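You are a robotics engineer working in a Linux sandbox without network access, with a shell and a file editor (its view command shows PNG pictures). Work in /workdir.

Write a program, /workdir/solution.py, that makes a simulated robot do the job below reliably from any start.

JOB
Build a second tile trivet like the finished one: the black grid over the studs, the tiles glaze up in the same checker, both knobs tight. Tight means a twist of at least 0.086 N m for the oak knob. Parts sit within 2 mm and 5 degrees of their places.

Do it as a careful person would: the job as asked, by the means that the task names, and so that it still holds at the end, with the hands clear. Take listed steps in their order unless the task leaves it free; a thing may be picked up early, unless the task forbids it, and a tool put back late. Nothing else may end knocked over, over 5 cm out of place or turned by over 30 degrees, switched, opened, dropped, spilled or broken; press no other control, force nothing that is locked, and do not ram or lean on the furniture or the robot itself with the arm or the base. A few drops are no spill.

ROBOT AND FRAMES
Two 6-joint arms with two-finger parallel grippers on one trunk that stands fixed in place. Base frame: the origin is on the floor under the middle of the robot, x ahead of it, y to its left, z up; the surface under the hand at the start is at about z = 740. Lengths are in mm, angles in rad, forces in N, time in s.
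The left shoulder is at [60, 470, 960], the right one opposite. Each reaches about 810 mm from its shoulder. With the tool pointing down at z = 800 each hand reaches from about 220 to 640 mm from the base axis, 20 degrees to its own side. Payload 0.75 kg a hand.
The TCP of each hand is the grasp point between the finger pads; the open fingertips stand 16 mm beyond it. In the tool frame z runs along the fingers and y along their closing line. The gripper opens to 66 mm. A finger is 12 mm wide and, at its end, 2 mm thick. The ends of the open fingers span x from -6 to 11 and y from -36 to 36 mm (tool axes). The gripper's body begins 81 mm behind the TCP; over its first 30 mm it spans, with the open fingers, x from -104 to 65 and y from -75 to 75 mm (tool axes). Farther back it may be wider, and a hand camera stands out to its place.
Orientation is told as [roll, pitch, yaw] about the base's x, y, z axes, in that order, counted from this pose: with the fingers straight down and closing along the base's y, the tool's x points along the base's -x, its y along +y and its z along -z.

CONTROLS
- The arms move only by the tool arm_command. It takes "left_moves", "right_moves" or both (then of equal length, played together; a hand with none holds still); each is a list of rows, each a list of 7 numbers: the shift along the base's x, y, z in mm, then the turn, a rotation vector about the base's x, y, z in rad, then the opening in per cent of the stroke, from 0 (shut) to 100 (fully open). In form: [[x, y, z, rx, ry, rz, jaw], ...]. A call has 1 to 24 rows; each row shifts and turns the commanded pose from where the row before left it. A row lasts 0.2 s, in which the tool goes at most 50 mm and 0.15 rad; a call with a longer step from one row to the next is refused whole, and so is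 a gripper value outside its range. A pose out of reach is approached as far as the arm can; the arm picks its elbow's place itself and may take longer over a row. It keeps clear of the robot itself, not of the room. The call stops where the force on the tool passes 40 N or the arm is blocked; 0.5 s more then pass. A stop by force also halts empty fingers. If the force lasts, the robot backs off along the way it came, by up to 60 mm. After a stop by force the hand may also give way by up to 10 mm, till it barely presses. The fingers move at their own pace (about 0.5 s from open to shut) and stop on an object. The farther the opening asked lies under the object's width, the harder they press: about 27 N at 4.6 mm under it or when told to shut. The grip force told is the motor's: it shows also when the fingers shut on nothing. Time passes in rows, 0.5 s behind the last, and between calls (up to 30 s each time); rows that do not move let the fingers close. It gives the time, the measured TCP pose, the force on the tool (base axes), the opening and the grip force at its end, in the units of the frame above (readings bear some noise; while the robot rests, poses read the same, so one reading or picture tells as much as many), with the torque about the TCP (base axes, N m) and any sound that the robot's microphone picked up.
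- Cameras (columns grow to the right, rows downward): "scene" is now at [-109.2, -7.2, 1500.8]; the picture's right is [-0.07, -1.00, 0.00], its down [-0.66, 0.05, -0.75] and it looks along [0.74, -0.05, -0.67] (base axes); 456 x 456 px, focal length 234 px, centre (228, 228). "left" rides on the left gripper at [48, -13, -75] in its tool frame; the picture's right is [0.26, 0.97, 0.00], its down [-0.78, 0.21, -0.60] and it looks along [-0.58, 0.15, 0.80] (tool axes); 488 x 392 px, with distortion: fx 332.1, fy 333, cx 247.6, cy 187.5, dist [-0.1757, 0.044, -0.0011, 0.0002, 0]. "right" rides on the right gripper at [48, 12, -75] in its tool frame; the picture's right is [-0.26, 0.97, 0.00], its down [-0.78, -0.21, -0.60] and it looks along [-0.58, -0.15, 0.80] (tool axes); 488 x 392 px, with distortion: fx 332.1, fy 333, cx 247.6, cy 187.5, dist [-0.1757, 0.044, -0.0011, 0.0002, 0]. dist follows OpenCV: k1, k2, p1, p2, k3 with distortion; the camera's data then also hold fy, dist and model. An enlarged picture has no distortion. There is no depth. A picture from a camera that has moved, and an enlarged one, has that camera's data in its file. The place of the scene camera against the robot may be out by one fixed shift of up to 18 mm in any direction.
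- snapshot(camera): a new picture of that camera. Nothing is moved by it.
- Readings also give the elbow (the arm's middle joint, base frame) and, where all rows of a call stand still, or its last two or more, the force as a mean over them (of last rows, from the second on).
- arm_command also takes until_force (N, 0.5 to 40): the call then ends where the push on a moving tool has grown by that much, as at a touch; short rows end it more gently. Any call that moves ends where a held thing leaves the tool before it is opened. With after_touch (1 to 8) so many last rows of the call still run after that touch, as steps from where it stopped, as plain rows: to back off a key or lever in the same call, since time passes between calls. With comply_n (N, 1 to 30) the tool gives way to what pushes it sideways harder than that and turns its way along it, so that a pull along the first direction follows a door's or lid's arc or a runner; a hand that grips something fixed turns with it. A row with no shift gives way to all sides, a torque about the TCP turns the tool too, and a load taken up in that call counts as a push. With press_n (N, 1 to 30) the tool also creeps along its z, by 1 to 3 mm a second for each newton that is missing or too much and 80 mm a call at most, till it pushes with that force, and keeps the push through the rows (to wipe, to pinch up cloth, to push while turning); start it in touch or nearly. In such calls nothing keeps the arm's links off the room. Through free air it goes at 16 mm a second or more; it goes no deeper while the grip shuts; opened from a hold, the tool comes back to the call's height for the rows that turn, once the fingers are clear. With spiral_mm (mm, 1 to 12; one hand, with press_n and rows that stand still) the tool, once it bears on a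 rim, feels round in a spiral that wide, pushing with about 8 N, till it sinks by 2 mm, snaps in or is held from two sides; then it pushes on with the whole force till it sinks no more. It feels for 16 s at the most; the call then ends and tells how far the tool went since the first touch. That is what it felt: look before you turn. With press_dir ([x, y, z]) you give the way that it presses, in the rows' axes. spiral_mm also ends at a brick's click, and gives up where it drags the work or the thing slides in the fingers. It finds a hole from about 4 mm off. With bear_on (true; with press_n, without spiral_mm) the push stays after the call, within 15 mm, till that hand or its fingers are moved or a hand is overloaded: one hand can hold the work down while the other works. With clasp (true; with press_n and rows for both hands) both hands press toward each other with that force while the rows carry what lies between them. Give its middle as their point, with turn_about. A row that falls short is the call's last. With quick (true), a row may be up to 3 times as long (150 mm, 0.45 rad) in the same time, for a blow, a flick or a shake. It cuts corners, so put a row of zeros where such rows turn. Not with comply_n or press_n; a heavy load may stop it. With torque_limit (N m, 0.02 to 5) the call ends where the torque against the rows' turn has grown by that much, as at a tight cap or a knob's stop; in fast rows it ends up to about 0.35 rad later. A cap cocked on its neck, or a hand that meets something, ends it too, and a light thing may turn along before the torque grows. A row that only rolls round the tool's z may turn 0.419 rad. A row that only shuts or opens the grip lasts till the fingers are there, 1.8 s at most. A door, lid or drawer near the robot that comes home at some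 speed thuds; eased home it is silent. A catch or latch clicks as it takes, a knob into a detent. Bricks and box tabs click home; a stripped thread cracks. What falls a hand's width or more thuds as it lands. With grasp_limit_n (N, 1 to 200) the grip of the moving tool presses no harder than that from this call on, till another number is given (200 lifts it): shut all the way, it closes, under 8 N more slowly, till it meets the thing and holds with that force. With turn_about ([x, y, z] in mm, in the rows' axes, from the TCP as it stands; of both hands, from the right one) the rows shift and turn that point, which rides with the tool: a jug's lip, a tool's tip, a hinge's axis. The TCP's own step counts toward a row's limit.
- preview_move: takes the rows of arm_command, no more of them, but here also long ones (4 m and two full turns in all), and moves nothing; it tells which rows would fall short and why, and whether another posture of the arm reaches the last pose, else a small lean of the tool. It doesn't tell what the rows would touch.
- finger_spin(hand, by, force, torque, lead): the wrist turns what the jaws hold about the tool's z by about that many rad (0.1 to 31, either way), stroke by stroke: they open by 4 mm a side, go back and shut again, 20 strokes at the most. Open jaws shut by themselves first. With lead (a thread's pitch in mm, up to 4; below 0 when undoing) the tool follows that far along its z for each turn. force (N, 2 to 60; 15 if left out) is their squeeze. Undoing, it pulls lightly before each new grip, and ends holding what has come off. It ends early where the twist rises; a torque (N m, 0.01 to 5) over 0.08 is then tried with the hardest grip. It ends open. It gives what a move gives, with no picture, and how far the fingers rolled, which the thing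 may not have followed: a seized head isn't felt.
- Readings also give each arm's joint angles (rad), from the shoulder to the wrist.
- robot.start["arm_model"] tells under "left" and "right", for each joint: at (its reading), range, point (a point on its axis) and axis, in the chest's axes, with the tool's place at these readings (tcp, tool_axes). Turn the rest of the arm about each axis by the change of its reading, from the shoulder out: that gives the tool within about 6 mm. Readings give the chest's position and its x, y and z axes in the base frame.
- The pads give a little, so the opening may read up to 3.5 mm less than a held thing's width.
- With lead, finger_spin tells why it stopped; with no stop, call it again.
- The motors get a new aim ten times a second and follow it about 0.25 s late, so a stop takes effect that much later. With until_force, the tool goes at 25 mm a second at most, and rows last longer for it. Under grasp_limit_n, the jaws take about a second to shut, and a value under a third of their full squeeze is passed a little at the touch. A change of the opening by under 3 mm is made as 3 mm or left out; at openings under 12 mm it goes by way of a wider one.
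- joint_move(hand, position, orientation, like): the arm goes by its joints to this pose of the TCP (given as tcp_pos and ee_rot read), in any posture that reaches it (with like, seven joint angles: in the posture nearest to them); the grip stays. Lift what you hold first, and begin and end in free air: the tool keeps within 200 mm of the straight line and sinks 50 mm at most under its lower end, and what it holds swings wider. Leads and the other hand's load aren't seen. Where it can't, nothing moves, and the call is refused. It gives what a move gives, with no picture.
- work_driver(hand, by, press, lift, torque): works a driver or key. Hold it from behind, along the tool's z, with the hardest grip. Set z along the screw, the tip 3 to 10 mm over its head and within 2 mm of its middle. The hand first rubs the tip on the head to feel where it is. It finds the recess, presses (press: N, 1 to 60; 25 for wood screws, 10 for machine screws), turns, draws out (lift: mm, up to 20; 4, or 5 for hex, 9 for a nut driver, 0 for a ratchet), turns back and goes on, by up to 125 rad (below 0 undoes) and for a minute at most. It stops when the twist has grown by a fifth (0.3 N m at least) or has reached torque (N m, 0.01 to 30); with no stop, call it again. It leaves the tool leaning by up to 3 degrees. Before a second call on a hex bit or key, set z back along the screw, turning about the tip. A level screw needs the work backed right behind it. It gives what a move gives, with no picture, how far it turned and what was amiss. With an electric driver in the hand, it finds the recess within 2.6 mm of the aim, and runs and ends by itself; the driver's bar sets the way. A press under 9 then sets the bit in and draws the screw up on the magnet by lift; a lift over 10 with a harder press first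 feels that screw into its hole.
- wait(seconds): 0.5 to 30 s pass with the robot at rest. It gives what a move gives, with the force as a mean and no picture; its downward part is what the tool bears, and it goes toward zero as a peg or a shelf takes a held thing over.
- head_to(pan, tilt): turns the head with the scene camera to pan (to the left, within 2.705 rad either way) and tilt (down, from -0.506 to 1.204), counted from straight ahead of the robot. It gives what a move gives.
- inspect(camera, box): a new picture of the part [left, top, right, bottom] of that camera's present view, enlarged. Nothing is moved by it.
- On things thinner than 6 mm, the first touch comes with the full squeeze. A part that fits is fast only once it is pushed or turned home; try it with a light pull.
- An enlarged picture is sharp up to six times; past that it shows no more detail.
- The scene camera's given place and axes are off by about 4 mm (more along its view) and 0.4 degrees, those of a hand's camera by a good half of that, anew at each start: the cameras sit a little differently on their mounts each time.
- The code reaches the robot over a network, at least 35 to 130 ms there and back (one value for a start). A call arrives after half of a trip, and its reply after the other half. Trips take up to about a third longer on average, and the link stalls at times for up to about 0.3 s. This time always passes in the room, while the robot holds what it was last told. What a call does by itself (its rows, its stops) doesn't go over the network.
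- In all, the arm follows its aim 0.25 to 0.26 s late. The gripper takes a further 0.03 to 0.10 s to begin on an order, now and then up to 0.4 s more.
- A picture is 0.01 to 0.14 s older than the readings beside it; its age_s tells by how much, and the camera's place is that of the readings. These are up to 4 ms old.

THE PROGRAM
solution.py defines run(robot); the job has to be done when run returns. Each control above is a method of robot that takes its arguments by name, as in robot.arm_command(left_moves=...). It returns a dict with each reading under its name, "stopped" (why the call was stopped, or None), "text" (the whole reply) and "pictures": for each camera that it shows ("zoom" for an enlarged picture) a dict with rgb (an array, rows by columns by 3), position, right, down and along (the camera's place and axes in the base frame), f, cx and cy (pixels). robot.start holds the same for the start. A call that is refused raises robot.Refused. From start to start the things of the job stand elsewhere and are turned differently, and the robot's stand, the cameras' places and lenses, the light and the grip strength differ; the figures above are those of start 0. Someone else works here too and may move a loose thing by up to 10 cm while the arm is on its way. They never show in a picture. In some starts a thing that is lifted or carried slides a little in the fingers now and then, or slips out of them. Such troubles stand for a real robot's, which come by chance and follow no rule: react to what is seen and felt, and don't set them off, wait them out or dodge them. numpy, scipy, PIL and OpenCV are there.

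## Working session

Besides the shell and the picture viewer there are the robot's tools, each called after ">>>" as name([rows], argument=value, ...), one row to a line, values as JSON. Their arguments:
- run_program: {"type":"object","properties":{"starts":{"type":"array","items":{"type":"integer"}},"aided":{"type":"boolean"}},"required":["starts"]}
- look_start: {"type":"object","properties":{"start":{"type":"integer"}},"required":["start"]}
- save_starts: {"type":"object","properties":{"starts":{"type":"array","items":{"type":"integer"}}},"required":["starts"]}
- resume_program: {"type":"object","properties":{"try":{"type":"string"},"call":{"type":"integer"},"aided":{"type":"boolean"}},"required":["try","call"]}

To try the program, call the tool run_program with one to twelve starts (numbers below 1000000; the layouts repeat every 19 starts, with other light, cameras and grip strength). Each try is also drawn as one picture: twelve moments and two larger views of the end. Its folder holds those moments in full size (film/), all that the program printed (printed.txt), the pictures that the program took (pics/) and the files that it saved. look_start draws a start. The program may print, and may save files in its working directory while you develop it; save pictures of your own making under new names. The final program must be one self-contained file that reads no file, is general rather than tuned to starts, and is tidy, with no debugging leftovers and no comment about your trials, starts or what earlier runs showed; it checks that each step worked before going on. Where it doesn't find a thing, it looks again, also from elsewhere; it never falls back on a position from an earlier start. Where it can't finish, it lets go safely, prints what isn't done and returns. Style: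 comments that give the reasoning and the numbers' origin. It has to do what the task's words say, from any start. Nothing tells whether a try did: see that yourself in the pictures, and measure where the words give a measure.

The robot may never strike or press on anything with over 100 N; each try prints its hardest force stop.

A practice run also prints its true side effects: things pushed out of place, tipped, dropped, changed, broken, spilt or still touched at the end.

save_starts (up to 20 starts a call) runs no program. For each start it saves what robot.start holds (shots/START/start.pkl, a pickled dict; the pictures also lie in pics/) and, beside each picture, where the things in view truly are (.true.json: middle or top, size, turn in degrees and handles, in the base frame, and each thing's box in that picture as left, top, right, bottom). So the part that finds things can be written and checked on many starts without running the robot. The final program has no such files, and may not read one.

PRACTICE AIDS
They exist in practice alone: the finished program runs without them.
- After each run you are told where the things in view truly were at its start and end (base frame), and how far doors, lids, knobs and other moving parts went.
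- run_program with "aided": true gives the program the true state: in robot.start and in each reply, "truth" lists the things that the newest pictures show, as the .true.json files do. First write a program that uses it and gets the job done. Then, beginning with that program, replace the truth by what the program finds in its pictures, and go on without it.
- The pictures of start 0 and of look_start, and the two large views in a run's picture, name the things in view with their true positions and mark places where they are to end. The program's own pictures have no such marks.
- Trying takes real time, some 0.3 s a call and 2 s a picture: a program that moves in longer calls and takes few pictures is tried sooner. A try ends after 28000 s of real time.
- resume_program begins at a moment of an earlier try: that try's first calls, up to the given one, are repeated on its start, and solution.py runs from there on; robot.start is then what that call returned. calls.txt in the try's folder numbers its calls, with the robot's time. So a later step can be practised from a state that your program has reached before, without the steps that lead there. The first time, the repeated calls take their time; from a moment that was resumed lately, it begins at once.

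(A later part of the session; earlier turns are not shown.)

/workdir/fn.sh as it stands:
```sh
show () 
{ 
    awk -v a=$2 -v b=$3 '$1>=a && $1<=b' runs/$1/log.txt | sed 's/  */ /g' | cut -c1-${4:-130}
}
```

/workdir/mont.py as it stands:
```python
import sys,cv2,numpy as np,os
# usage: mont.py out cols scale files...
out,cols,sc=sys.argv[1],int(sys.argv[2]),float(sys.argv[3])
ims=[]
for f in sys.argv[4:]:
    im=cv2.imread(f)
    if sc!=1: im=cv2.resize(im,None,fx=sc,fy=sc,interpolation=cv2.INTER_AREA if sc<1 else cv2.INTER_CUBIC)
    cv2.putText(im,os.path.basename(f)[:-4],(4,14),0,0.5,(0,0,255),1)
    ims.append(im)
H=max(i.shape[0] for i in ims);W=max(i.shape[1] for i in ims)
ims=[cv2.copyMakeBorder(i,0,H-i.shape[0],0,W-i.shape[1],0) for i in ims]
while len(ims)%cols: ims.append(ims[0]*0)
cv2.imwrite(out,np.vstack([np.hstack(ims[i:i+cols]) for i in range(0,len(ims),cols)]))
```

>>> run_program(starts=[39,40,41,42,43,44,45,46], aided=true)

```text
start 39: the program ran to its end; ended at 1267 s after 648 calls; force stops 0; side effects: none; picture: runs/038_start39/film.png
truly, at the start (base frame, mm): bare oak plinth middle [480.0, 20.0, 758.0], turned -98.0 degrees; black tile grid middle [476.0, -300.0, 764.0], turned -89.0 degrees; green tile middle [426.0, 379.0, 756.0], turned -94.0 degrees; cream tile middle [426.0, 231.0, 756.0], turned -89.0 degrees; green tile middle [426.0, 305.0, 756.0], turned -87.0 degrees; cream tile middle [500.0, 231.0, 756.0], turned -86.0 degrees; green tile middle [500.0, 379.0, 756.0], turned -91.0 degrees; cream tile middle [500.0, 305.0, 756.0], turned -93.0 degrees; green tile middle [589.0, 306.0, 756.0], turned -7.0 degrees; cream tile middle [574.0, 231.0, 756.0], turned -92.0 degrees; green tile middle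 [574.0, 379.0, 756.0], turned -88.0 degrees; oak knob middle [405.0, -433.0, 765.0], turned -89.0 degrees; oak knob middle [340.0, -455.0, 756.0], turned 175.0 degrees; tile board middle [500.0, 305.0, 744.0], turned -90.0 degrees; grid board middle [476.0, -300.0, 750.0], turned -89.0 degrees
truly, at the end (base frame, mm): bare oak plinth middle [405.0, -15.0, 758.0], turned -88.0 degrees; black tile grid middle [406.0, -15.0, 762.0], turned 92.0 degrees; green tile middle [347.0, 38.0, 766.0], turned 92.0 degrees; cream tile middle [350.0, -18.0, 766.0], turned 92.0 degrees; green tile middle [406.0, -16.0, 766.0], turned 2.0 degrees; cream tile middle [403.0, 40.0, 766.0], turned -178.0 degrees; green tile middle [459.0, 43.0, 766.0], turned -88.0 degrees; cream tile middle [459.0, -14.0, 769.0], turned 3.0 degrees; green tile middle [380.0, 83.0, 772.0], turned 114.0 degrees; cream tile middle [408.0, -72.0, 766.0], turned 2.0 degrees; green tile middle [352.0, -74.0, 766.0], turned -88.0 degrees; oak knob middle [405.0, -433.0, 765.0], turned -89.0 degrees; oak knob middle [340.0, -455.0, 756.0], turned 175.0 degrees; grid board middle [476.0, -300.0, 750.0], turned -89.0 degrees; tile board middle [500.0, 305.0, 744.0], turned -90.0 degrees
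Starting over from a new look: injected drop
Starting over from a new look: injected drop
Starting over from a new look: injected drop
Starting over from a new look: the fingers did not get hold of the part
Starting over from a new look: the fingers did not get hold of the part
Starting over from a new look: the fingers did not get hold of the part
Starting over from a new look: the fingers did not get hold of the part
Starting over from a new look: the fingers did not get hold of the part
Starting over from a new look: the fingers did not get hold of the part
Starting over from a new look: no tile for a free pocket is in view and in reach
Starting over from a new look: no tile for a free pocket is in view and in reach
Starting over from a new look: no tile for a free pocket is in view and in reach
Starting over from a new look: no tile for a free pocket is in view and in reach
Starting over from a new look: the fingers did not get hold of the part
Not done: 1 of the tiles not set, 2 of the knobs not tight
 648  1267 cpu 384

start 40: the program ran to its end; ended at 1731 s after 865 calls; force stops 0; side effects: none; picture: runs/038_start40/film.png
truly, at the start (base frame, mm): bare oak plinth middle [494.0, -73.0, 758.0], turned -89.0 degrees; black tile grid middle [385.0, -376.0, 764.0], turned -89.0 degrees; green tile middle [355.0, 258.0, 756.0], turned 30.0 degrees; cream tile middle [342.0, 105.0, 755.0], turned 83.0 degrees; green tile middle [380.0, 187.0, 756.0], turned -85.0 degrees; cream tile middle [456.0, 115.0, 756.0], turned -84.0 degrees; green tile middle [452.0, 263.0, 756.0], turned -89.0 degrees; cream tile middle [454.0, 189.0, 756.0], turned -91.0 degrees; green tile middle [528.0, 191.0, 756.0], turned -88.0 degrees; cream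 tile middle [557.0, 127.0, 756.0], turned 73.0 degrees; green tile middle [526.0, 265.0, 756.0], turned -86.0 degrees; oak knob middle [314.0, -509.0, 765.0], turned -89.0 degrees; oak knob middle [477.0, -572.0, 756.0], turned 93.0 degrees; tile board middle [454.0, 189.0, 744.0], turned -88.0 degrees; grid board middle [385.0, -376.0, 750.0], turned -89.0 degrees
truly, at the end (base frame, mm): bare oak plinth middle [342.0, -70.0, 758.0], turned -92.0 degrees; black tile grid middle [343.0, -70.0, 762.0], turned 88.0 degrees; green tile middle [343.0, -70.0, 766.0], turned 88.0 degrees; cream tile middle [345.0, -14.0, 766.0], turned 178.0 degrees; green tile middle [289.0, -13.0, 766.0], turned 88.0 degrees; cream tile middle [399.0, -72.0, 766.0], turned -2.0 degrees; green tile middle [401.0, -16.0, 766.0], turned -92.0 degrees; cream tile middle [287.0, -68.0, 766.0], turned -92.0 degrees; green tile middle [397.0, -129.0, 766.0], turned 87.0 degrees; cream tile middle [341.0, -126.0, 766.0], turned 178.0 degrees; green tile middle [285.0, -125.0, 766.0], turned -92.0 degrees; oak knob middle [347.0, 36.0, 781.0], turned -159.0 degrees; oak knob middle [338.0, -177.0, 781.0], turned 98.0 degrees; grid board middle [385.0, -376.0, 750.0], turned -89.0 degrees
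Starting over from a new look: injected drop
Starting over from a new look: injected drop
Starting over from a new look: injected drop
Starting over from a new look: injected drop
 865  1718 cpu 295

start 41: the program ran to its end; ended at 876 s after 370 calls; force stops 0; side effects: none; picture: runs/038_start41/film.png
truly, at the start (base frame, mm): bare oak plinth middle [432.0, -78.0, 758.0], turned 135.0 degrees; black tile grid middle [419.0, -399.0, 764.0], turned -92.0 degrees; green tile middle [366.0, 272.0, 756.0], turned -94.0 degrees; cream tile middle [366.0, 124.0, 756.0], turned -89.0 degrees; green tile middle [366.0, 198.0, 756.0], turned -87.0 degrees; cream tile middle [440.0, 124.0, 756.0], turned -86.0 degrees; green tile middle [440.0, 272.0, 756.0], turned -91.0 degrees; cream tile middle [440.0, 198.0, 756.0], turned -93.0 degrees; green tile middle [514.0, 199.0, 756.0], turned -90.0 degrees; cream tile middle [514.0, 125.0, 756.0], turned -92.0 degrees; green tile middle [514.0, 273.0, 756.0], turned -88.0 degrees; oak knob middle [352.0, -564.0, 756.0], turned -106.0 degrees; oak knob middle [452.0, -570.0, 756.0], turned 17.0 degrees; tile board middle [440.0, 198.0, 744.0], turned -90.0 degrees; grid board middle [419.0, -399.0, 750.0], turned -92.0 degrees
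truly, at the end (base frame, mm): bare oak plinth middle [357.0, -45.0, 758.0], turned 92.0 degrees; black tile grid middle [356.0, -46.0, 762.0], turned 92.0 degrees; green tile middle [420.0, 383.0, 760.0], turned 179.0 degrees; cream tile middle [367.0, 123.0, 756.0], turned -89.0 degrees; green tile middle [432.0, 488.0, 747.0], turned 89.0 degrees; cream tile middle [440.0, 124.0, 756.0], turned -86.0 degrees; green tile middle [440.0, 272.0, 756.0], turned -91.0 degrees; cream tile middle [440.0, 198.0, 756.0], turned -93.0 degrees; green tile middle [514.0, 199.0, 756.0], turned -90.0 degrees; cream tile middle [514.0, 125.0, 756.0], turned -92.0 degrees; green tile middle [514.0, 273.0, 756.0], turned -88.0 degrees; oak knob middle [352.0, -564.0, 756.0], turned -106.0 degrees; oak knob middle [452.0, -570.0, 756.0], turned 17.0 degrees; grid board middle [419.0, -399.0, 750.0], turned -92.0 degrees; tile board middle [440.0, 198.0, 744.0], turned -90.0 degrees
Starting over from a new look: injected drop
Starting over from a new look: a part is not where it was
Starting over from a new look: a part is not where it was
Starting over from a new look: injected drop
Starting over from a new look: a part is not where it was
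Starting over from a new look: a part is not where it was
Starting over from a new look: a part is not where it was
Not done: 9 of the tiles not set, 2 of the knobs not tight
 370   876 cpu 392

start 42: the program ran to its end; ended at 1529 s after 916 calls; force stops 0; side effects: none; picture: runs/038_start42/film.png
truly, at the start (base frame, mm): bare oak plinth middle [473.0, -17.0, 758.0], turned -38.0 degrees; black tile grid middle [433.0, -329.0, 764.0], turned -90.0 degrees; green tile middle [389.0, 334.0, 756.0], turned -92.0 degrees; cream tile middle [381.0, 186.0, 756.0], turned -169.0 degrees; green tile middle [393.0, 260.0, 756.0], turned -85.0 degrees; cream tile middle [470.0, 189.0, 756.0], turned -84.0 degrees; green tile middle [463.0, 337.0, 756.0], turned -89.0 degrees; cream tile middle [466.0, 263.0, 756.0], turned -91.0 degrees; green tile middle [540.0, 266.0, 756.0], turned -88.0 degrees; cream tile middle [544.0, 192.0, 756.0], turned -90.0 degrees; green tile middle [537.0, 340.0, 756.0], turned -86.0 degrees; oak knob middle [360.0, -461.0, 765.0], turned -90.0 degrees; oak knob middle [316.0, -521.0, 756.0], turned 115.0 degrees; tile board middle [466.0, 263.0, 744.0], turned -88.0 degrees; grid board middle [433.0, -329.0, 750.0], turned -90.0 degrees
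truly, at the end (base frame, mm): bare oak plinth middle [349.0, -3.0, 758.0], turned -89.0 degrees; black tile grid middle [350.0, -3.0, 762.0], turned 91.0 degrees; green tile middle [350.0, -4.0, 766.0], turned 91.0 degrees; cream tile middle [294.0, -4.0, 766.0], turned -89.0 degrees; green tile middle [406.0, 53.0, 766.0], turned -179.0 degrees; cream tile middle [350.0, 52.0, 766.0], turned -179.0 degrees; green tile middle [294.0, 52.0, 766.0], turned 91.0 degrees; cream tile middle [350.0, -60.0, 766.0], turned 91.0 degrees; green tile middle [407.0, -59.0, 766.0], turned -89.0 degrees; cream tile middle [407.0, -3.0, 766.0], turned -89.0 degrees; green tile middle [295.0, -60.0, 766.0], turned -89.0 degrees; oak knob middle [373.0, -61.0, 783.0], turned -18.0 degrees; oak knob middle [348.0, 104.0, 781.0], turned -91.0 degrees; grid board middle [433.0, -329.0, 750.0], turned -90.0 degrees; tile board middle [466.0, 263.0, 744.0], turned -88.0 degrees
Starting over from a new look: injected drop
Starting over from a new look: injected drop
Starting over from a new look: injected drop
Starting over from a new look: injected drop
Starting over from a new look: a knob is not to be seen
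Starting over from a new look: a knob is not to be seen
Starting over from a new look: a knob is not to be seen
Starting over from a new look: a knob is not to be seen
Starting over from a new look: a knob is not to be seen
Starting over from a new look: a knob is not to be seen
Starting over from a new look: a knob is not to be seen
Starting over from a new look: a knob is not to be seen
Starting over from a new look: a knob is not to be seen
Starting over from a new look: a knob is not to be seen
Starting over from a new look: a knob is not to be seen
Not done: 1 of the knobs not tight
 916  1524 cpu 266

start 43: the program ran to its end; ended at 1823 s after 960 calls; force stops 0; side effects: none; picture: runs/038_start43/film.png
truly, at the start (base frame, mm): bare oak plinth middle [428.0, 23.0, 758.0], turned 162.0 degrees; black tile grid middle [418.0, -280.0, 764.0], turned -90.0 degrees; green tile middle [341.0, 372.0, 756.0], turned -30.0 degrees; cream tile middle [337.0, 222.0, 755.0], turned -130.0 degrees; green tile middle [372.0, 292.0, 756.0], turned -83.0 degrees; cream tile middle [451.0, 224.0, 756.0], turned -82.0 degrees; green tile middle [440.0, 371.0, 756.0], turned -87.0 degrees; cream tile middle [445.0, 298.0, 756.0], turned -89.0 degrees; green tile middle [519.0, 303.0, 756.0], turned -86.0 degrees; cream tile middle [569.0, 240.0, 753.0], turned -84.0 degrees; green tile middle [514.0, 377.0, 756.0], turned -84.0 degrees; oak knob middle [296.0, -363.0, 756.0], turned -77.0 degrees; oak knob middle [495.0, -450.0, 756.0], turned 55.0 degrees; tile board middle [445.0, 298.0, 744.0], turned -86.0 degrees; grid board middle [418.0, -280.0, 750.0], turned -90.0 degrees
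truly, at the end (base frame, mm): bare oak plinth middle [345.0, 16.0, 758.0], turned 92.0 degrees; black tile grid middle [345.0, 15.0, 762.0], turned 92.0 degrees; green tile middle [345.0, 16.0, 766.0], turned -178.0 degrees; cream tile middle [402.0, 18.0, 766.0], turned 3.0 degrees; green tile middle [399.0, 74.0, 766.0], turned -178.0 degrees; cream tile middle [290.0, 13.0, 766.0], turned 92.0 degrees; green tile middle [286.0, 69.0, 766.0], turned 92.0 degrees; cream tile middle [343.0, 72.0, 766.0], turned 92.0 degrees; green tile middle [291.0, -43.0, 766.0], turned -88.0 degrees; cream tile middle [348.0, -40.0, 766.0], turned -178.0 degrees; green tile middle [404.0, -38.0, 766.0], turned -178.0 degrees; oak knob middle [349.0, -91.0, 781.0], turned 51.0 degrees; oak knob middle [340.0, 123.0, 781.0], turned -98.0 degrees; grid board middle [418.0, -280.0, 750.0], turned -90.0 degrees; tile board middle [445.0, 298.0, 744.0], turned -86.0 degrees
Starting over from a new look: injected drop
Starting over from a new look: the fingers did not get hold of the part
Starting over from a new look: injected drop
Starting over from a new look: injected drop
Starting over from a new look: injected drop
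Starting over from a new look: the right arm stopped: stopped in row 5 (right hand): the arm was blocked (forearm on something outside); the commanded pose is now the measured one
Starting over from a new look: the right arm stopped: stopped in row 4 (right hand): the arm was blocked; the commanded pose is now the measured one
 960  1820 cpu 261

start 44: the program ran to its end; ended at 1976 s after 1071 calls; force stops 0; side effects: none; picture: runs/038_start44/film.png
truly, at the start (base frame, mm): bare oak plinth middle [427.0, 39.0, 758.0], turned 147.0 degrees; black tile grid middle [416.0, -273.0, 764.0], turned -94.0 degrees; green tile middle [376.0, 379.0, 756.0], turned -94.0 degrees; cream tile middle [376.0, 231.0, 756.0], turned -89.0 degrees; green tile middle [376.0, 305.0, 756.0], turned -87.0 degrees; cream tile middle [450.0, 231.0, 756.0], turned -86.0 degrees; green tile middle [450.0, 379.0, 756.0], turned -91.0 degrees; cream tile middle [450.0, 305.0, 756.0], turned -93.0 degrees; green tile middle [524.0, 305.0, 756.0], turned -90.0 degrees; cream tile middle [574.0, 242.0, 753.0], turned -21.0 degrees; green tile middle [524.0, 379.0, 756.0], turned -88.0 degrees; oak knob middle [295.0, -434.0, 756.0], turned -91.0 degrees; oak knob middle [400.0, -465.0, 756.0], turned 80.0 degrees; tile board middle [450.0, 305.0, 744.0], turned -90.0 degrees; grid board middle [416.0, -273.0, 750.0], turned -94.0 degrees
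truly, at the end (base frame, mm): bare oak plinth middle [351.0, 23.0, 758.0], turned 92.0 degrees; black tile grid middle [352.0, 23.0, 762.0], turned 92.0 degrees; green tile middle [406.0, 81.0, 766.0], turned 92.0 degrees; cream tile middle [408.0, 25.0, 766.0], turned 2.0 degrees; green tile middle [352.0, 23.0, 766.0], turned 2.0 degrees; cream tile middle [350.0, 79.0, 766.0], turned -88.0 degrees; green tile middle [298.0, -34.0, 766.0], turned -178.0 degrees; cream tile middle [296.0, 22.0, 766.0], turned 92.0 degrees; green tile middle [293.0, 78.0, 766.0], turned 2.0 degrees; cream tile middle [354.0, -33.0, 766.0], turned -88.0 degrees; green tile middle [410.0, -31.0, 766.0], turned -88.0 degrees; oak knob middle [355.0, -84.0, 781.0], turned -161.0 degrees; oak knob middle [348.0, 130.0, 781.0], turned -40.0 degrees; tile board middle [450.0, 305.0, 744.0], turned -90.0 degrees; grid board middle [416.0, -273.0, 750.0], turned -94.0 degrees
Starting over from a new look: injected drop
Starting over from a new look: injected drop
Starting over from a new look: injected drop
Starting over from a new look: the left arm stopped: stopped in row 1 (left hand): the held thing left the tool; the commanded pose is now the measured one
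Starting over from a new look: a tile does not lie flat in its pocket
Starting over from a new look: the left arm stopped: stopped in row 21 (left hand): the held thing left the tool; the commanded pose is now the measured one
Starting over from a new look: a part is not where it was
Starting over from a new look: a part is not where it was
Starting over from a new look: a part is not where it was
Starting over from a new look: a part is not where it was
Starting over from a new look: injected drop
1071  1972 cpu 420

start 45: the program ran to its end; ended at 1702 s after 948 calls; force stops 0; side effects: none; picture: runs/038_start45/film.png
truly, at the start (base frame, mm): bare oak plinth middle [457.0, 83.0, 758.0], turned -173.0 degrees; black tile grid middle [396.0, -237.0, 764.0], turned -87.0 degrees; green tile middle [338.0, 423.0, 756.0], turned 169.0 degrees; cream tile middle [328.0, 275.0, 753.0], turned -13.0 degrees; green tile middle [360.0, 343.0, 756.0], turned 1.0 degrees; cream tile middle [447.0, 284.0, 756.0], turned -84.0 degrees; green tile middle [443.0, 432.0, 756.0], turned -89.0 degrees; cream tile middle [435.0, 352.0, 756.0], turned 51.0 degrees; green tile middle [519.0, 360.0, 756.0], turned -88.0 degrees; cream tile middle [544.0, 298.0, 756.0], turned 22.0 degrees; green tile middle [517.0, 434.0, 756.0], turned -86.0 degrees; oak knob middle [329.0, -372.0, 765.0], turned -87.0 degrees; oak knob middle [459.0, -403.0, 756.0], turned 90.0 degrees; tile board middle [445.0, 358.0, 744.0], turned -88.0 degrees; grid board middle [396.0, -237.0, 750.0], turned -87.0 degrees; blue t-shirt middle [648.0, 654.0, 784.0], its own corners (two of the hem, then the upper outer ends) [[759.0, 658.0, 743.0], [645.0, 655.0, 741.0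], [748.0, 725.0, 741.0], [723.0, 595.0, 741.0]], the middle of its top edge [525.0, 686.0, 743.0], 12% lying open
truly, at the end (base frame, mm): bare oak plinth middle [357.0, 53.0, 758.0], turned 92.0 degrees; black tile grid middle [358.0, 53.0, 762.0], turned 93.0 degrees; green tile middle [416.0, -1.0, 766.0], turned -178.0 degrees; cream tile middle [360.0, -3.0, 766.0], turned -88.0 degrees; green tile middle [358.0, 53.0, 766.0], turned -178.0 degrees; cream tile middle [355.0, 109.0, 766.0], turned -87.0 degrees; green tile middle [299.0, 107.0, 766.0], turned -177.0 degrees; cream tile middle [302.0, 51.0, 766.0], turned -87.0 degrees; green tile middle [411.0, 112.0, 766.0], turned -177.0 degrees; cream tile middle [413.0, 56.0, 766.0], turned -87.0 degrees; green tile middle [304.0, -5.0, 766.0], turned -177.0 degrees; oak knob middle [362.0, -54.0, 781.0], turned 6.0 degrees; oak knob middle [353.0, 160.0, 781.0], turned 150.0 degrees; tile board middle [445.0, 358.0, 744.0], turned -88.0 degrees; grid board middle [396.0, -237.0, 750.0], turned -87.0 degrees
Starting over from a new look: injected drop
Starting over from a new look: the left arm stopped: stopped in row 8 (left hand): the held thing left the tool; the commanded pose is now the measured one
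Starting over from a new look: injected drop
Starting over from a new look: injected drop
Starting over from a new look: injected drop
Starting over from a new look: the right arm stopped: stopped in row 5 (right hand): the arm was blocked; the commanded pose is now the measured one
 948  1694 cpu 277

start 46: the program ran to its end; ended at 1452 s after 849 calls; force stops 0; side effects: none; picture: runs/038_start46/film.png
truly, at the start (base frame, mm): bare oak plinth middle [446.0, 63.0, 758.0], turned 9.0 degrees; black tile grid middle [421.0, -251.0, 764.0], turned -89.0 degrees; green tile middle [369.0, 407.0, 756.0], turned 117.0 degrees; cream tile middle [381.0, 264.0, 756.0], turned -107.0 degrees; green tile middle [403.0, 337.0, 756.0], turned -78.0 degrees; cream tile middle [488.0, 276.0, 756.0], turned -77.0 degrees; green tile middle [464.0, 422.0, 756.0], turned -82.0 degrees; cream tile middle [476.0, 349.0, 756.0], turned -84.0 degrees; green tile middle [549.0, 361.0, 756.0], turned -81.0 degrees; cream tile middle [561.0, 288.0, 756.0], turned -83.0 degrees; green tile middle [537.0, 434.0, 756.0], turned -79.0 degrees; oak knob middle [296.0, -416.0, 756.0], turned -67.0 degrees; oak knob middle [466.0, -414.0, 756.0], turned 169.0 degrees; grid board middle [421.0, -251.0, 750.0], turned -89.0 degrees; tile board middle [476.0, 349.0, 744.0], turned -81.0 degrees
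truly, at the end (base frame, mm): bare oak plinth middle [348.0, 46.0, 758.0], turned -91.0 degrees; black tile grid middle [348.0, 47.0, 762.0], turned 89.0 degrees; green tile middle [348.0, 47.0, 766.0], turned -1.0 degrees; cream tile middle [404.0, 46.0, 766.0], turned 89.0 degrees; green tile middle [403.0, -10.0, 766.0], turned 89.0 degrees; cream tile middle [292.0, 48.0, 766.0], turned -91.0 degrees; green tile middle [292.0, 103.0, 766.0], turned -91.0 degrees; cream tile middle [349.0, 103.0, 766.0], turned 179.0 degrees; green tile middle [291.0, -8.0, 766.0], turned -1.0 degrees; cream tile middle [347.0, -9.0, 766.0], turned -91.0 degrees; green tile middle [404.0, 102.0, 766.0], turned 179.0 degrees; oak knob middle [347.0, -61.0, 781.0], turned -106.0 degrees; oak knob middle [349.0, 153.0, 781.0], turned 89.0 degrees; tile board middle [476.0, 349.0, 744.0], turned -81.0 degrees; grid board middle [421.0, -251.0, 750.0], turned -89.0 degrees
Starting over from a new look: injected drop
Starting over from a new look: injected drop
Starting over from a new look: injected drop
Starting over from a new look: injected drop
 849  1447 cpu 165
```

```bash
cd /workdir; . ./fn.sh; f() { grep -n "INJECT\|TROUBLE\|turn cost\|gather:\|stance\|grip: 0\|grab" runs/$1/log.txt | cut -d: -f2- | awk -v a=$2 -v b=$3 '$1>=a && $1<=b' | sed 's/  */ /g' | cut -c1-150; }; f 038_start39 340 520; echo; f 038_start41 80 250 | head -50
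```

```text
 341 588 stance cream 0.99 off[2. 2. 6.] [355.1 46.7 776.7] yaw-1.5 tilt0.0 TRUE z780 t0
 343 590 grab right cream tilt-10 q[1.01 0.91 0.96 0.12 1.12 2.59]
 349 597 grip: 0 -> 38.9
 370 638 stance green 0.91 off[-11. 4. 5.] [585.5 312.3 749. ] yaw-6.1 tilt0.0 TRUE z756 t0
 372 642 grab left green tilt-10 q[0.24 0.87 1.12 0.15 1.11 1.62]
 378 648 grip: 0 -> 38.9
 380 650 grab left green tilt-10 q[0.25 0.9 1.12 0.16 1.06 1.61]
 382 652 grip: 0 -> 38.9
 387 665 INJECT green [386.2 68.1 806. ] yaw-150.5 tilt4.5
 390 668 grip: 0 -> 0.0
 390 668 TROUBLE injected drop
 406 689 stance green 0.85 off[-7. -5. 5.] [388.9 87.2 763. ] yaw29.3 tilt0.1 TRUE z772 t0
 406 689 gather: g[389 87 770]t0
 406 689 turn cost 0.2 left lean -0>-6 [388.9 87.2 763. ] yaw-60.7 tilt0.1 -> [439.3 490. 742. ] yaw0.0 tilt5.7 2s
 408 701 grab left green tilt-0 q[ 0.88 0.71 1.34 -0.03 1.06 -0.18]
 410 708 grip: 0 -> 44.3
 410 708 TROUBLE the fingers did not get hold of the part
 425 727 stance green 0.90 off[-8. -4. 5.] [388. 86.5 763.3] yaw27.9 tilt0.1 TRUE z772 t0
 425 727 gather: g[388 86 770]t0
 425 727 turn cost 0.1 left lean -0>-6 [388. 86.5 763.3] yaw-62.1 tilt0.1 -> [439.3 490. 742. ] yaw0.0 tilt5.7 2s
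 428 734 grab left green tilt-0 q[ 0.89 0.7 1.34 -0.04 1.05 -0.2 ]
 430 740 grip: 0 -> 44.0
 430 740 TROUBLE the fingers did not get hold of the part
 445 759 stance green 0.86 off[-6. -2. 5.] [386.2 85.4 763.3] yaw26.8 tilt0.1 TRUE z772 t0
 445 759 gather: g[386 85 770]t0
 445 759 turn cost 0.1 left lean -0>-6 [386.2 85.4 763.3] yaw-63.2 tilt0.1 -> [439.3 490. 742. ] yaw0.0 tilt5.7 2s
 448 766 grab left green tilt-0 q[ 0.9 0.71 1.33 -0.03 1.06 -0.22]
 450 773 grip: 0 -> 44.3
 450 773 TROUBLE the fingers did not get hold of the part
 465 790 stance green 0.84 off[-7. -2. 5.] [384.4 84.7 763.6] yaw26.5 tilt0.1 TRUE z772 t0
 465 790 gather: g[384 85 770]t0
 465 790 turn cost 0.1 left lean -0>-6 [384.4 84.7 763.6] yaw-63.5 tilt0.1 -> [439.3 490. 742. ] yaw0.0 tilt5.7 2s
 468 803 grab left green tilt-0 q[ 0.9 0.69 1.36 -0.04 1.04 -0.22]
 470 810 grip: 0 -> 44.3
 470 810 TROUBLE the fingers did not get hold of the part
 485 827 stance green 0.84 off[-6. -4. 2.] [385.5 83.2 760.2] yaw25.0 tilt0.0 TRUE z772 t0
 485 827 gather: g[386 83 767]t0
 485 827 turn cost 2.5 left lean 5>-1 [385.5 83.2 760.2] yaw-65.0 tilt0.0 -> [439.3 490. 742. ] yaw0.0 tilt5.7 2s
 488 841 grab left green tilt5 q[ 0.89 0.65 1.45 -0.01 0.91 -0.27]
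 491 848 grip: 0 -> 44.3
 491 848 TROUBLE the fingers did not get hold of the part
 506 866 stance green 0.82 off[-9. -4. 5.] [382.9 83.1 763.2] yaw25.1 tilt0.1 TRUE z772 t0
 506 866 gather: g[383 83 770]t0
 506 866 turn cost 0.1 left lean -0>-6 [382.9 83.1 763.2] yaw-64.9 tilt0.1 -> [439.3 490. 742. ] yaw0.0 tilt5.7 2s
 509 879 grab left green tilt-0 q[ 0.9 0.71 1.34 -0.03 1.05 -0.24]
 511 886 grip: 0 -> 44.0
 511 886 TROUBLE the fingers did not get hold of the part

 80 148 stance green 0.86 off[-8. -3. 3.] [374.3 273.4 747.7] yaw-3.2 tilt0.0 TRUE z756 t0
 82 150 grab left green tilt-10 q[0.54 0.49 1.84 0.02 1.01 0.41]
 84 154 grip: 0 -> 38.9
 88 161 INJECT green [374.1 176.4 807. ] yaw-75.6 tilt7.0
 91 165 grip: 0 -> 0.0
 91 165 TROUBLE injected drop
 106 188 stance cream 0.95 off[ 9. -3. -20.] [381.5 121.4 738.3] yaw1.7 tilt0.0 TRUE z756 t0
 108 191 stance cream 0.96 off[ 0. 14. -5.] [378.3 157.8 766.1] yaw-87.6 tilt151.5 TRUE z765 t151
 108 191 gather: c[455 126 755]t0 g[384 201 750]t0 c[531 127 752]t0 c[455 201 754]t0 g[457 276 753]t0 g[532 276 753]t0 g[531 201 754]t0 c[381 121 745]
 108 191 turn cost 7.3 left lean 21>-34 [378.3 157.8 766.1] yaw-87.6 tilt151.5 -> [440. 472.8 761.2] yaw-90.0 tilt95.7 3s
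 112 207 grab left cream tilt23 q[ 0.91 0.76 1.33 -0.28 1.41 2.56]
 114 210 grip: 0 -> 39.1
 135 248 stance green 0.91 off[ 6. 16. -4.] [440.3 477. 762.1] yaw-75.2 tilt102.8 TRUE z760 t90
 135 248 gather: c[455 126 754]t0 c[531 127 752]t0 c[381 124 753]t0 c[454 201 754]t0 g[456 275 752]t0 g[382 201 752]t0 g[530 276 753]t0 g[531 201 754]
 135 248 turn cost 6.2 left lean -8>-1 [440.3 477. 762.1] yaw104.8 tilt102.8 -> [423.2 384. 761.2] yaw180.0 tilt95.7 2s
 138 268 TROUBLE a part is not where it was
 150 288 stance green 0.95 off[ 7. 2. -5.] [443.2 476.2 761. ] yaw-131.9 tilt100.7 TRUE z760 t90
 150 288 gather: c[455 126 754]t0 c[381 124 753]t0 c[531 127 753]t0 c[454 201 754]t0 g[456 275 752]t0 g[382 200 752]t0 g[530 276 753]t0 g[531 201 754]
 150 288 turn cost 6.3 left lean -6>-1 [443.2 476.2 761. ] yaw48.1 tilt100.7 -> [423.2 384. 761.2] yaw180.0 tilt95.7 2s
 154 310 TROUBLE a part is not where it was
 166 330 stance green 1.00 off[ 5. 2. -5.] [444.1 475.3 761.1] yaw-153.0 tilt96.7 TRUE z760 t90
 166 330 gather: c[455 126 754]t0 c[531 127 752]t0 c[381 124 753]t0 c[454 201 754]t0 g[456 275 752]t0 g[382 200 752]t0 g[530 276 753]t0 g[531 201 754]
 166 330 turn cost 6.4 left lean -8>-9 [444.1 475.3 761.1] yaw-153.0 tilt96.7 -> [436.8 382. 761.2] yaw180.0 tilt95.7 2s
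 170 353 grab left green tilt-9 q[-0.07 0.33 2.13 0.27 0.57 1.14]
 174 358 grip: 0 -> 40.1
 193 392 stance green 1.00 off[13. 10. -5.] [441.3 382. 761.9] yaw-170.4 tilt106.1 TRUE z760 t90
 193 392 gather: c[531 127 752]t0 c[381 124 753]t0 c[455 126 754]t0 c[454 200 754]t0 g[456 275 752]t0 g[382 200 752]t0 g[531 276 753]t0 g[531 201 754]
 193 392 turn cost 6.1 left lean 1>-9 [441.3 382. 761.9] yaw-170.4 tilt106.1 -> [446.8 492. 761.2] yaw180.0 tilt95.7 2s
 196 408 grab left green tilt1 q[ 0.28 0.42 1.94 -0.14 0.83 0.34]
 199 413 grip: 0 -> 39.3
 219 442 stance green 0.88 off[ 7. 13. -10.] [445.4 493.3 754.5] yaw-165.9 tilt89.8 TRUE z760 t90
 219 442 gather: c[455 126 754]t0 c[531 127 752]t0 c[381 124 753]t0 g[382 200 752]t0 g[456 275 753]t0 c[454 200 754]t0 g[531 275 754]t0 g[531 200 754]
 219 442 turn cost 6.1 left lean -5>1 [445.4 493.3 754.5] yaw14.1 tilt89.8 -> [430. 390.8 761.2] yaw-90.0 tilt95.7 1s
 222 457 grab left green tilt-4 q[-0.03 0.47 1.87 -0.08 0.94 -0.06]
 224 460 grip: 0 -> 39.3
 243 492 stance cream 0.75 off[ 9. 13. -4.] [429.2 389.8 761.3] yaw134.4 tilt89.9 TRUE z760 t90
 245 504 stance green 0.17 off[ -4. -19. -4.] [640. 472.3 754.5] yaw39.2 tilt17.4 TRUE z756 t0
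 248 522 stance green 0.80 off[ 9. 14. -7.] [429.4 390.4 758.5] yaw94.8 tilt89.8 TRUE z760 t90
```

```bash
cd /workdir && R=runs/038_start41; python3 mont.py /tmp/m.png 4 0.8 $R/d0108.jpg $R/d0135.jpg $R/d0138.jpg $R/d0150.jpg $R/d0154.jpg $R/d0166.jpg $R/d0193.jpg $R/d0243.jpg; . ./fn.sh; show 038_start41 243 370 170 | grep "stance\|TROUBLE\|gather\|turn cost\|see green\|INJ" | cut -c1-130 | head -40
```

```text
 243 492 stance cream 0.75 off[ 9. 13. -4.] [429.2 389.8 761.3] yaw134.4 tilt89.9 TRUE z760 t90
 245 504 stance green 0.17 off[ -4. -19. -4.] [640. 472.3 754.5] yaw39.2 tilt17.4 TRUE z756 t0
 248 522 stance green 0.80 off[ 9. 14. -7.] [429.4 390.4 758.5] yaw94.8 tilt89.8 TRUE z760 t90
 251 538 stance green 0.32 off[ 4. 37. -19.] [649. 529.6 739.6] yaw-44.4 tilt11.5 TRUE z760 t90
 254 557 stance cream 0.69 off[27. 16. 2.] [396.7 284.2 773.6] yaw-3.2 tilt154.3 TRUE z756 t0
 254 557 gather: c[455 125 754]t0 c[455 199 754]t0 c[532 126 752]t0 c[382 123 752]t0 g[457 274 753]t0 g[383 199 752]t0 g[532 275 7
 256 572 stance green 0.86 off[-5. -1. 3.] [377.3 198. 748. ] yaw3.6 tilt0.0 TRUE z756 t0
 258 574 see green 0.90 d0.5/0.1 [377.1 198.3 748.2] yaw3.5 tilt0.1
 261 577 see green 0.97 d0.4/0.2 held [ 6.8 -0.2 22.6] yaw-180.0 tilt170.1
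 264 585 INJECT green [363.3 110.6 803.6] yaw-82.4 tilt21.0
 267 589 TROUBLE injected drop
 279 594 gather 9
 282 615 stance green 0.84 off[-4. 2. 8.] [361.6 102. 766.4] yaw-2.5 tilt14.4 TRUE z769 t22
 284 628 stance green 0.95 off[ 8. 7. -6.] [432.6 393.6 760.1] yaw-132.2 tilt100.2 TRUE z760 t90
 286 639 stance cream 0.80 off[10. 13. -6.] [430. 390.3 759.2] yaw-153.2 tilt89.2 TRUE z760 t90
 288 652 stance cream 0.77 off[-12. 10. 20.] [402.7 67.1 778.3] yaw91.0 tilt20.2 TRUE z769 t22
 290 665 stance cream 0.74 off[11. 2. -9.] [409.6 286. 762.1] yaw-1.4 tilt163.0 TRUE z756 t0
 292 680 stance green 0.58 off[-5. 3. 10.] [360.8 100. 768.4] yaw89.9 tilt19.1 TRUE z769 t22
 294 691 stance green 0.18 off[-18. 9. 10.] [603.1 464.7 772.5] yaw-71.2 tilt65.7 TRUE z760 t90
 294 691 gather: c[455 125 755]t0 c[532 126 752]t0 g[457 274 752]t0 c[455 199 755]t0 g[532 275 753]t0 g[531 200 754]t0 g[363 101 7
 294 691 turn cost 0.3 left lean -1>-4 [361.6 102. 766.4] yaw85.8 tilt14.4 -> [440.7 488. 742. ] yaw0.0 tilt5.7 2s
 298 713 see green 0.97 d4.6/17.0 [362.9 100.4 763.5] yaw91.9 tilt21.1
 307 733 see green 0.93 d1.5/0.4 held [ 6.7 -0.1 22.8] yaw179.6 tilt169.9
 322 743 gather 9
 324 757 stance green 0.96 off[ 4. 3. -5.] [432. 393.1 760.6] yaw-132.5 tilt99.0 TRUE z760 t90
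 326 769 stance green 0.92 off[ 14. 17. -23.] [442.2 489.3 735.5] yaw-0.3 tilt0.0 TRUE z747 t0
 326 769 gather: c[455 125 754]t0 c[382 124 753]t0 c[532 126 752]t0 g[457 274 752]t0 c[454 199 755]t0 g[531 275 753]t0 g[531 200 7
 326 769 turn cost 6.3 left lean -9>-6 [432. 393.1 760.6] yaw47.5 tilt99.0 -> [331.2 380. 761.2] yaw180.0 tilt95.7 2s
 330 780 see green 0.44 d0.0/0.0 [432. 393.1 760.6] yaw47.5 tilt99.0
 330 780 TROUBLE a part is not where it was
 340 784 gather 9
 342 800 stance green 0.93 off[ 5. 3. -6.] [432.8 393.1 759.7] yaw-135.7 tilt99.1 TRUE z760 t90
 344 809 stance cream 0.77 off[ 0. 6. 15.] [420. 382.7 778.8] yaw-108.8 tilt79.2 TRUE z760 t90
 346 821 stance green 0.90 off[ 15. 17. -23.] [442.6 489.2 735.6] yaw-0.4 tilt0.0 TRUE z747 t0
 346 821 gather: c[456 125 754]t0 c[532 126 752]t0 c[382 124 753]t0 g[457 274 752]t0 c[454 199 755]t0 g[531 275 753]t0 g[531 200 7
 346 821 turn cost 6.3 left lean -9>-6 [432.8 393.1 759.7] yaw44.3 tilt99.1 -> [331.2 380. 761.2] yaw180.0 tilt95.7 2s
 350 833 see green 0.45 d0.0/0.0 [432.8 393.1 759.7] yaw44.3 tilt99.1
 350 833 TROUBLE a part is not where it was
 360 836 gather 9
 362 851 stance green 0.96 off[ 5. 3. -6.] [432.8 393. 760. ] yaw-136.1 tilt98.7 TRUE z760 t90
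```

View /tmp/m.png

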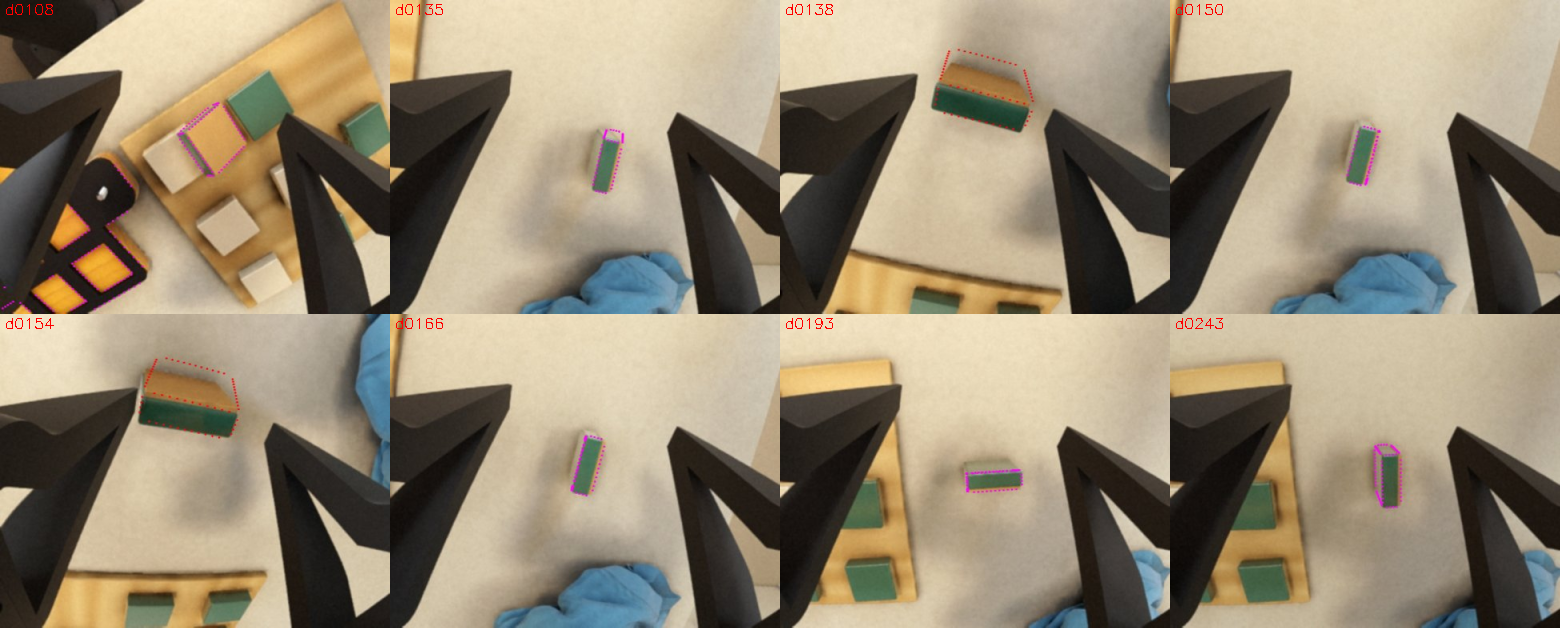

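```bash
cd /workdir; wc -l dev/*.py; cat dev/g_grasp.py
```

```text
   100 dev/a_geom.py
   171 dev/b_shapes.py
    33 dev/base.py
   220 dev/c_view.py
   100 dev/d_belief.py
    20 dev/e1.py
    22 dev/e2.py
    30 dev/e3.py
    34 dev/e4.py
    81 dev/e5.py
   287 dev/e_arm.py
   267 dev/f_survey.py
   134 dev/g_grasp.py
   746 dev/h_job.py
    24 dev/kin.py
    63 dev/vis0.py
    32 dev/x_drop.py
    12 dev/x_grid.py
    24 dev/x_inject.py
    11 dev/x_knob.py
    12 dev/x_look.py
     1 dev/x_ref.py
    28 dev/x_slide.py
    14 dev/x_tile.py
     3 dev/x_true.py
   138 dev/z_log.py
  2607 total
# ---------------------------------------------------------------- choosing a grasp
# A hold is the tool's pose in the frame of the part that it grips.

Plan = namedtuple('Plan', 'cost arm part hold goal')
TILTS = np.array([0.0, -0.17, 0.17, -0.34, 0.34, -0.5, 0.5])
WIDTHS = {PLINTH_SHAPE: TAB, GRID_SHAPE: PITCH - POCKET, KNOB_SHAPE: 2 * HEAD_RADIUS,
          **{shape: TILE for shape in TILE_SHAPES.values()}}


def hold_at(point, tilt):
    """Fingertips at the point, closing along y and leaning toward +x, with the camera on the -x side."""
    return pose(point, rot(-LEFT * tilt) @ FINGERS_DOWN) @ pose(-FINGERTIP)


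# The tips, 9.8 mm wide, have to stay over the grid (5.7 mm) when the tile sits in its pocket: a tip
# that gets in beside the tile jams there. So their lower corners grip 6.9 mm up the tile.
TILE_HOLDS = [hold_at((0, 0, 6.9 + 4.9 * abs(np.sin(tilt))), tilt) for tilt in TILTS]
# The grid is pinched by a bar of its middle pocket, on the line of its holes, so that it hangs in balance.
GRID_HOLDS = [spun(QUARTER) @ hold_at((0, side * PITCH / 2, -2), tilt) for side in (-1, 1) for tilt in TILTS]
TAB_HOLDS = [spun(turn) @ hold_at((side * 106, 0, 7), tilt) for turn in (0, np.pi) for side in (-1, 1) for tilt in TILTS]
# To be turned, a knob has to lie on the tool's axis. The pads meet the head's rim 5 mm from their ends;
# further up they would wedge under it.
SPINNING_HOLD = pose((0, 0, 27), FINGERS_DOWN)
KNOB_HOLDS = [hold_at((0, 0, 18), tilt) @ pose(UP * 6) for tilt in TILTS]
# A fallen tile or knob is taken across its middle or its head, from any side.
TURNING_HOLDS = [[hold_at(UP * height, tilt) @ pose(UP * deeper) for tilt in np.radians(np.arange(-180, 180, 5))]
                 for height, deeper in ((TILE_TOP / 2, 0), (22, 5))]
GRIPPER_BODY = [(x, y, -81) for x in (-104, -20, 65) for y in (-75, -38, 0, 38, 75)]


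def look_alikes(part):
    """The poses that differ from a part's only by its symmetry. Among a knob's is one with its y level."""
    T, count = part.pose, 4 if part.shape in TILE_SHAPES.values() else 2
    if part.shape is KNOB_SHAPE:
        T, count = T @ spun(bearing(T[2, :2]) * (tilt_of(T) > 0.1)), 12
    return [T @ spun(2 * np.pi * k / count) for k in range(count)]


def opening_for(shape):
    """7 mm of room for each finger."""
    return min(OPEN, WIDTHS[shape] + 14)


def cheapest(options, cost):
    return min(((cost(option), option) for option in options), key=lambda entry: entry[0], default=(np.inf, None))


def effort(arm, T, opening, obstacles=()):
    """What it costs to come down to the tool pose T: awkward joints, a slanted view, things in the way."""
    fingers = apply(T, np.vstack([finger_section(opening, side, back) for side in (-1, 1) for back in (0, 8, 16, 30)]))
    body = apply(T, GRIPPER_BODY)
    if T[2, 2] > -0.5 or body[:, 2].min() < TABLE + 10:
        return np.inf
    cost = arm.strain(T, raised(T, 70))
    if cost == np.inf:
        return cost
    # The tool's x falls when the camera's side goes down, which gives a flat view of the work.
    cost += 1.5 * (1 - T[2, 2] ** 2) + 0.8 * max(0.0, -T[2, 0]) + 3 * max(0.0, abs(T[2, 1]) - 0.3)
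    for other in obstacles:
        cost += 4 * ramp(other.shape.gap(apply(inv(other.pose), np.vstack([fingers, body]))), 4, -4)
    # Low over the table there are boards and cloths, and a wall stands beyond y = -650.
    return cost + 3 * ramp(body[:, 2].min() - TABLE, 35, 10) + 2 * ramp(abs(body[:, 1]).max(), 620, 660)


def effort_to_take(arm, part, hold, obstacles):
    """The cost of taking a part by a hold, and which of the part's look-alike poses goes with it."""
    near = [other for other in obstacles if 12 < norm(other.pose[:3, 3] - part.pose[:3, 3]) < 250]
    now = arm.pose
    return cheapest(look_alikes(part), lambda T: effort(arm, T @ hold, opening_for(part.shape), near)
                    + 0.05 * norm(twist_between(now, T @ hold)[3:]))


def dipped(arm, seat, shift, height, dip=0.13):
    """A tile over its seat, shifted toward one corner and dipped by it; that dip lowers it by 5.2 mm.

    Pressing down makes the soft arm skid away from its shoulder, so it is the corner that lies that way.
    """
    corner = np.copysign((1, 1, 0), -apply(inv(seat), arm.pivots[1]))
    return seat @ pose(shift * corner + UP * height, rot(np.cross(UP, corner) * dip))


def plan_carry(arms, parts, holds, goal, obstacles):
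    """The best way for one arm to take one of the parts to the goal; None if there is none."""
    best, shape = Plan(8.0, *[None] * 4), parts[0].shape

    def effort_to_put(T):
        dip = arm.strain(dipped(arm, T, 3, 8) @ hold) if shape in TILE_SHAPES.values() else 0.0
        return effort(arm, T @ hold, WIDTHS[shape]) + 0.5 * dip

    for arm in arms:
        for hold in holds:
            put, end = cheapest(look_alikes(Sighting(shape, goal, 1)), effort_to_put)
            for part in parts:
                if put < best.cost:
                    take, start = effort_to_take(arm, part, hold, obstacles)
                    if put + take < best.cost:
                        best = Plan(put + take, arm, part._replace(pose=start), hold, end)
    return best if best.arm else None


def resting(shape, spot, axes):
    """The pose in which a part with these axes just touches the table, with its middle over the spot."""
    return pose(np.r_[spot - (axes @ centre_of(shape))[:2], TABLE - (np.vstack(shape.corners) @ axes[2]).min()], axes)


def plan_turn(arms, part, room, obstacles):
    """The best way to set a fallen part down on bare table, a quarter turn nearer to upright if that can be done.

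    The hand takes it leaning one way and leaves it leaning the other; the last 0.1 rad it tips by itself.
    """
    best, shape = Plan(30.0, *[None] * 4), part.shape
    stances = [(6 * turns, axes) for turns, angle in enumerate((0.1, QUARTER + 0.1, np.pi))
               for side in (-1, 1) for axes in tipped(side * angle, 8)]

    def crowding(T):
        """What isn't bare table is taken to be up to 35 mm high."""
        body = apply(T, GRIPPER_BODY)
        return 3 * (ramp(body[:, 2] - TABLE, 50, 20) * ramp(look_up(room, body), 25, 0)).max()

    for arm in arms:
        score = 300 + np.minimum(room, 70) - 0.3 * abs(norm(PLAN - arm.pivots[1, :2]) - 380) - 0.1 * abs(PLAN[..., 1])
        spots = [PLAN[cell] for cell in peaks(score * (room > 40), 0, 80)[:3]]
        goals = [(left, resting(shape, spot, axes)) for spot in spots for left, axes in stances]
        for hold in TURNING_HOLDS[shape is KNOB_SHAPE]:
            take, start = effort_to_take(arm, part, hold, obstacles)
            if take < best.cost:
                take += crowding(start @ hold)
                put, goal = cheapest((goal for goal in goals if take + goal[0] < best.cost), lambda goal: goal[0]
                                     + effort(arm, goal[1] @ hold, WIDTHS[shape]) + crowding(goal[1] @ hold))
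                if take + put < best.cost:
                    best = Plan(take + put, arm, part._replace(pose=start), hold, goal[1])
    return best if best.arm else None
```

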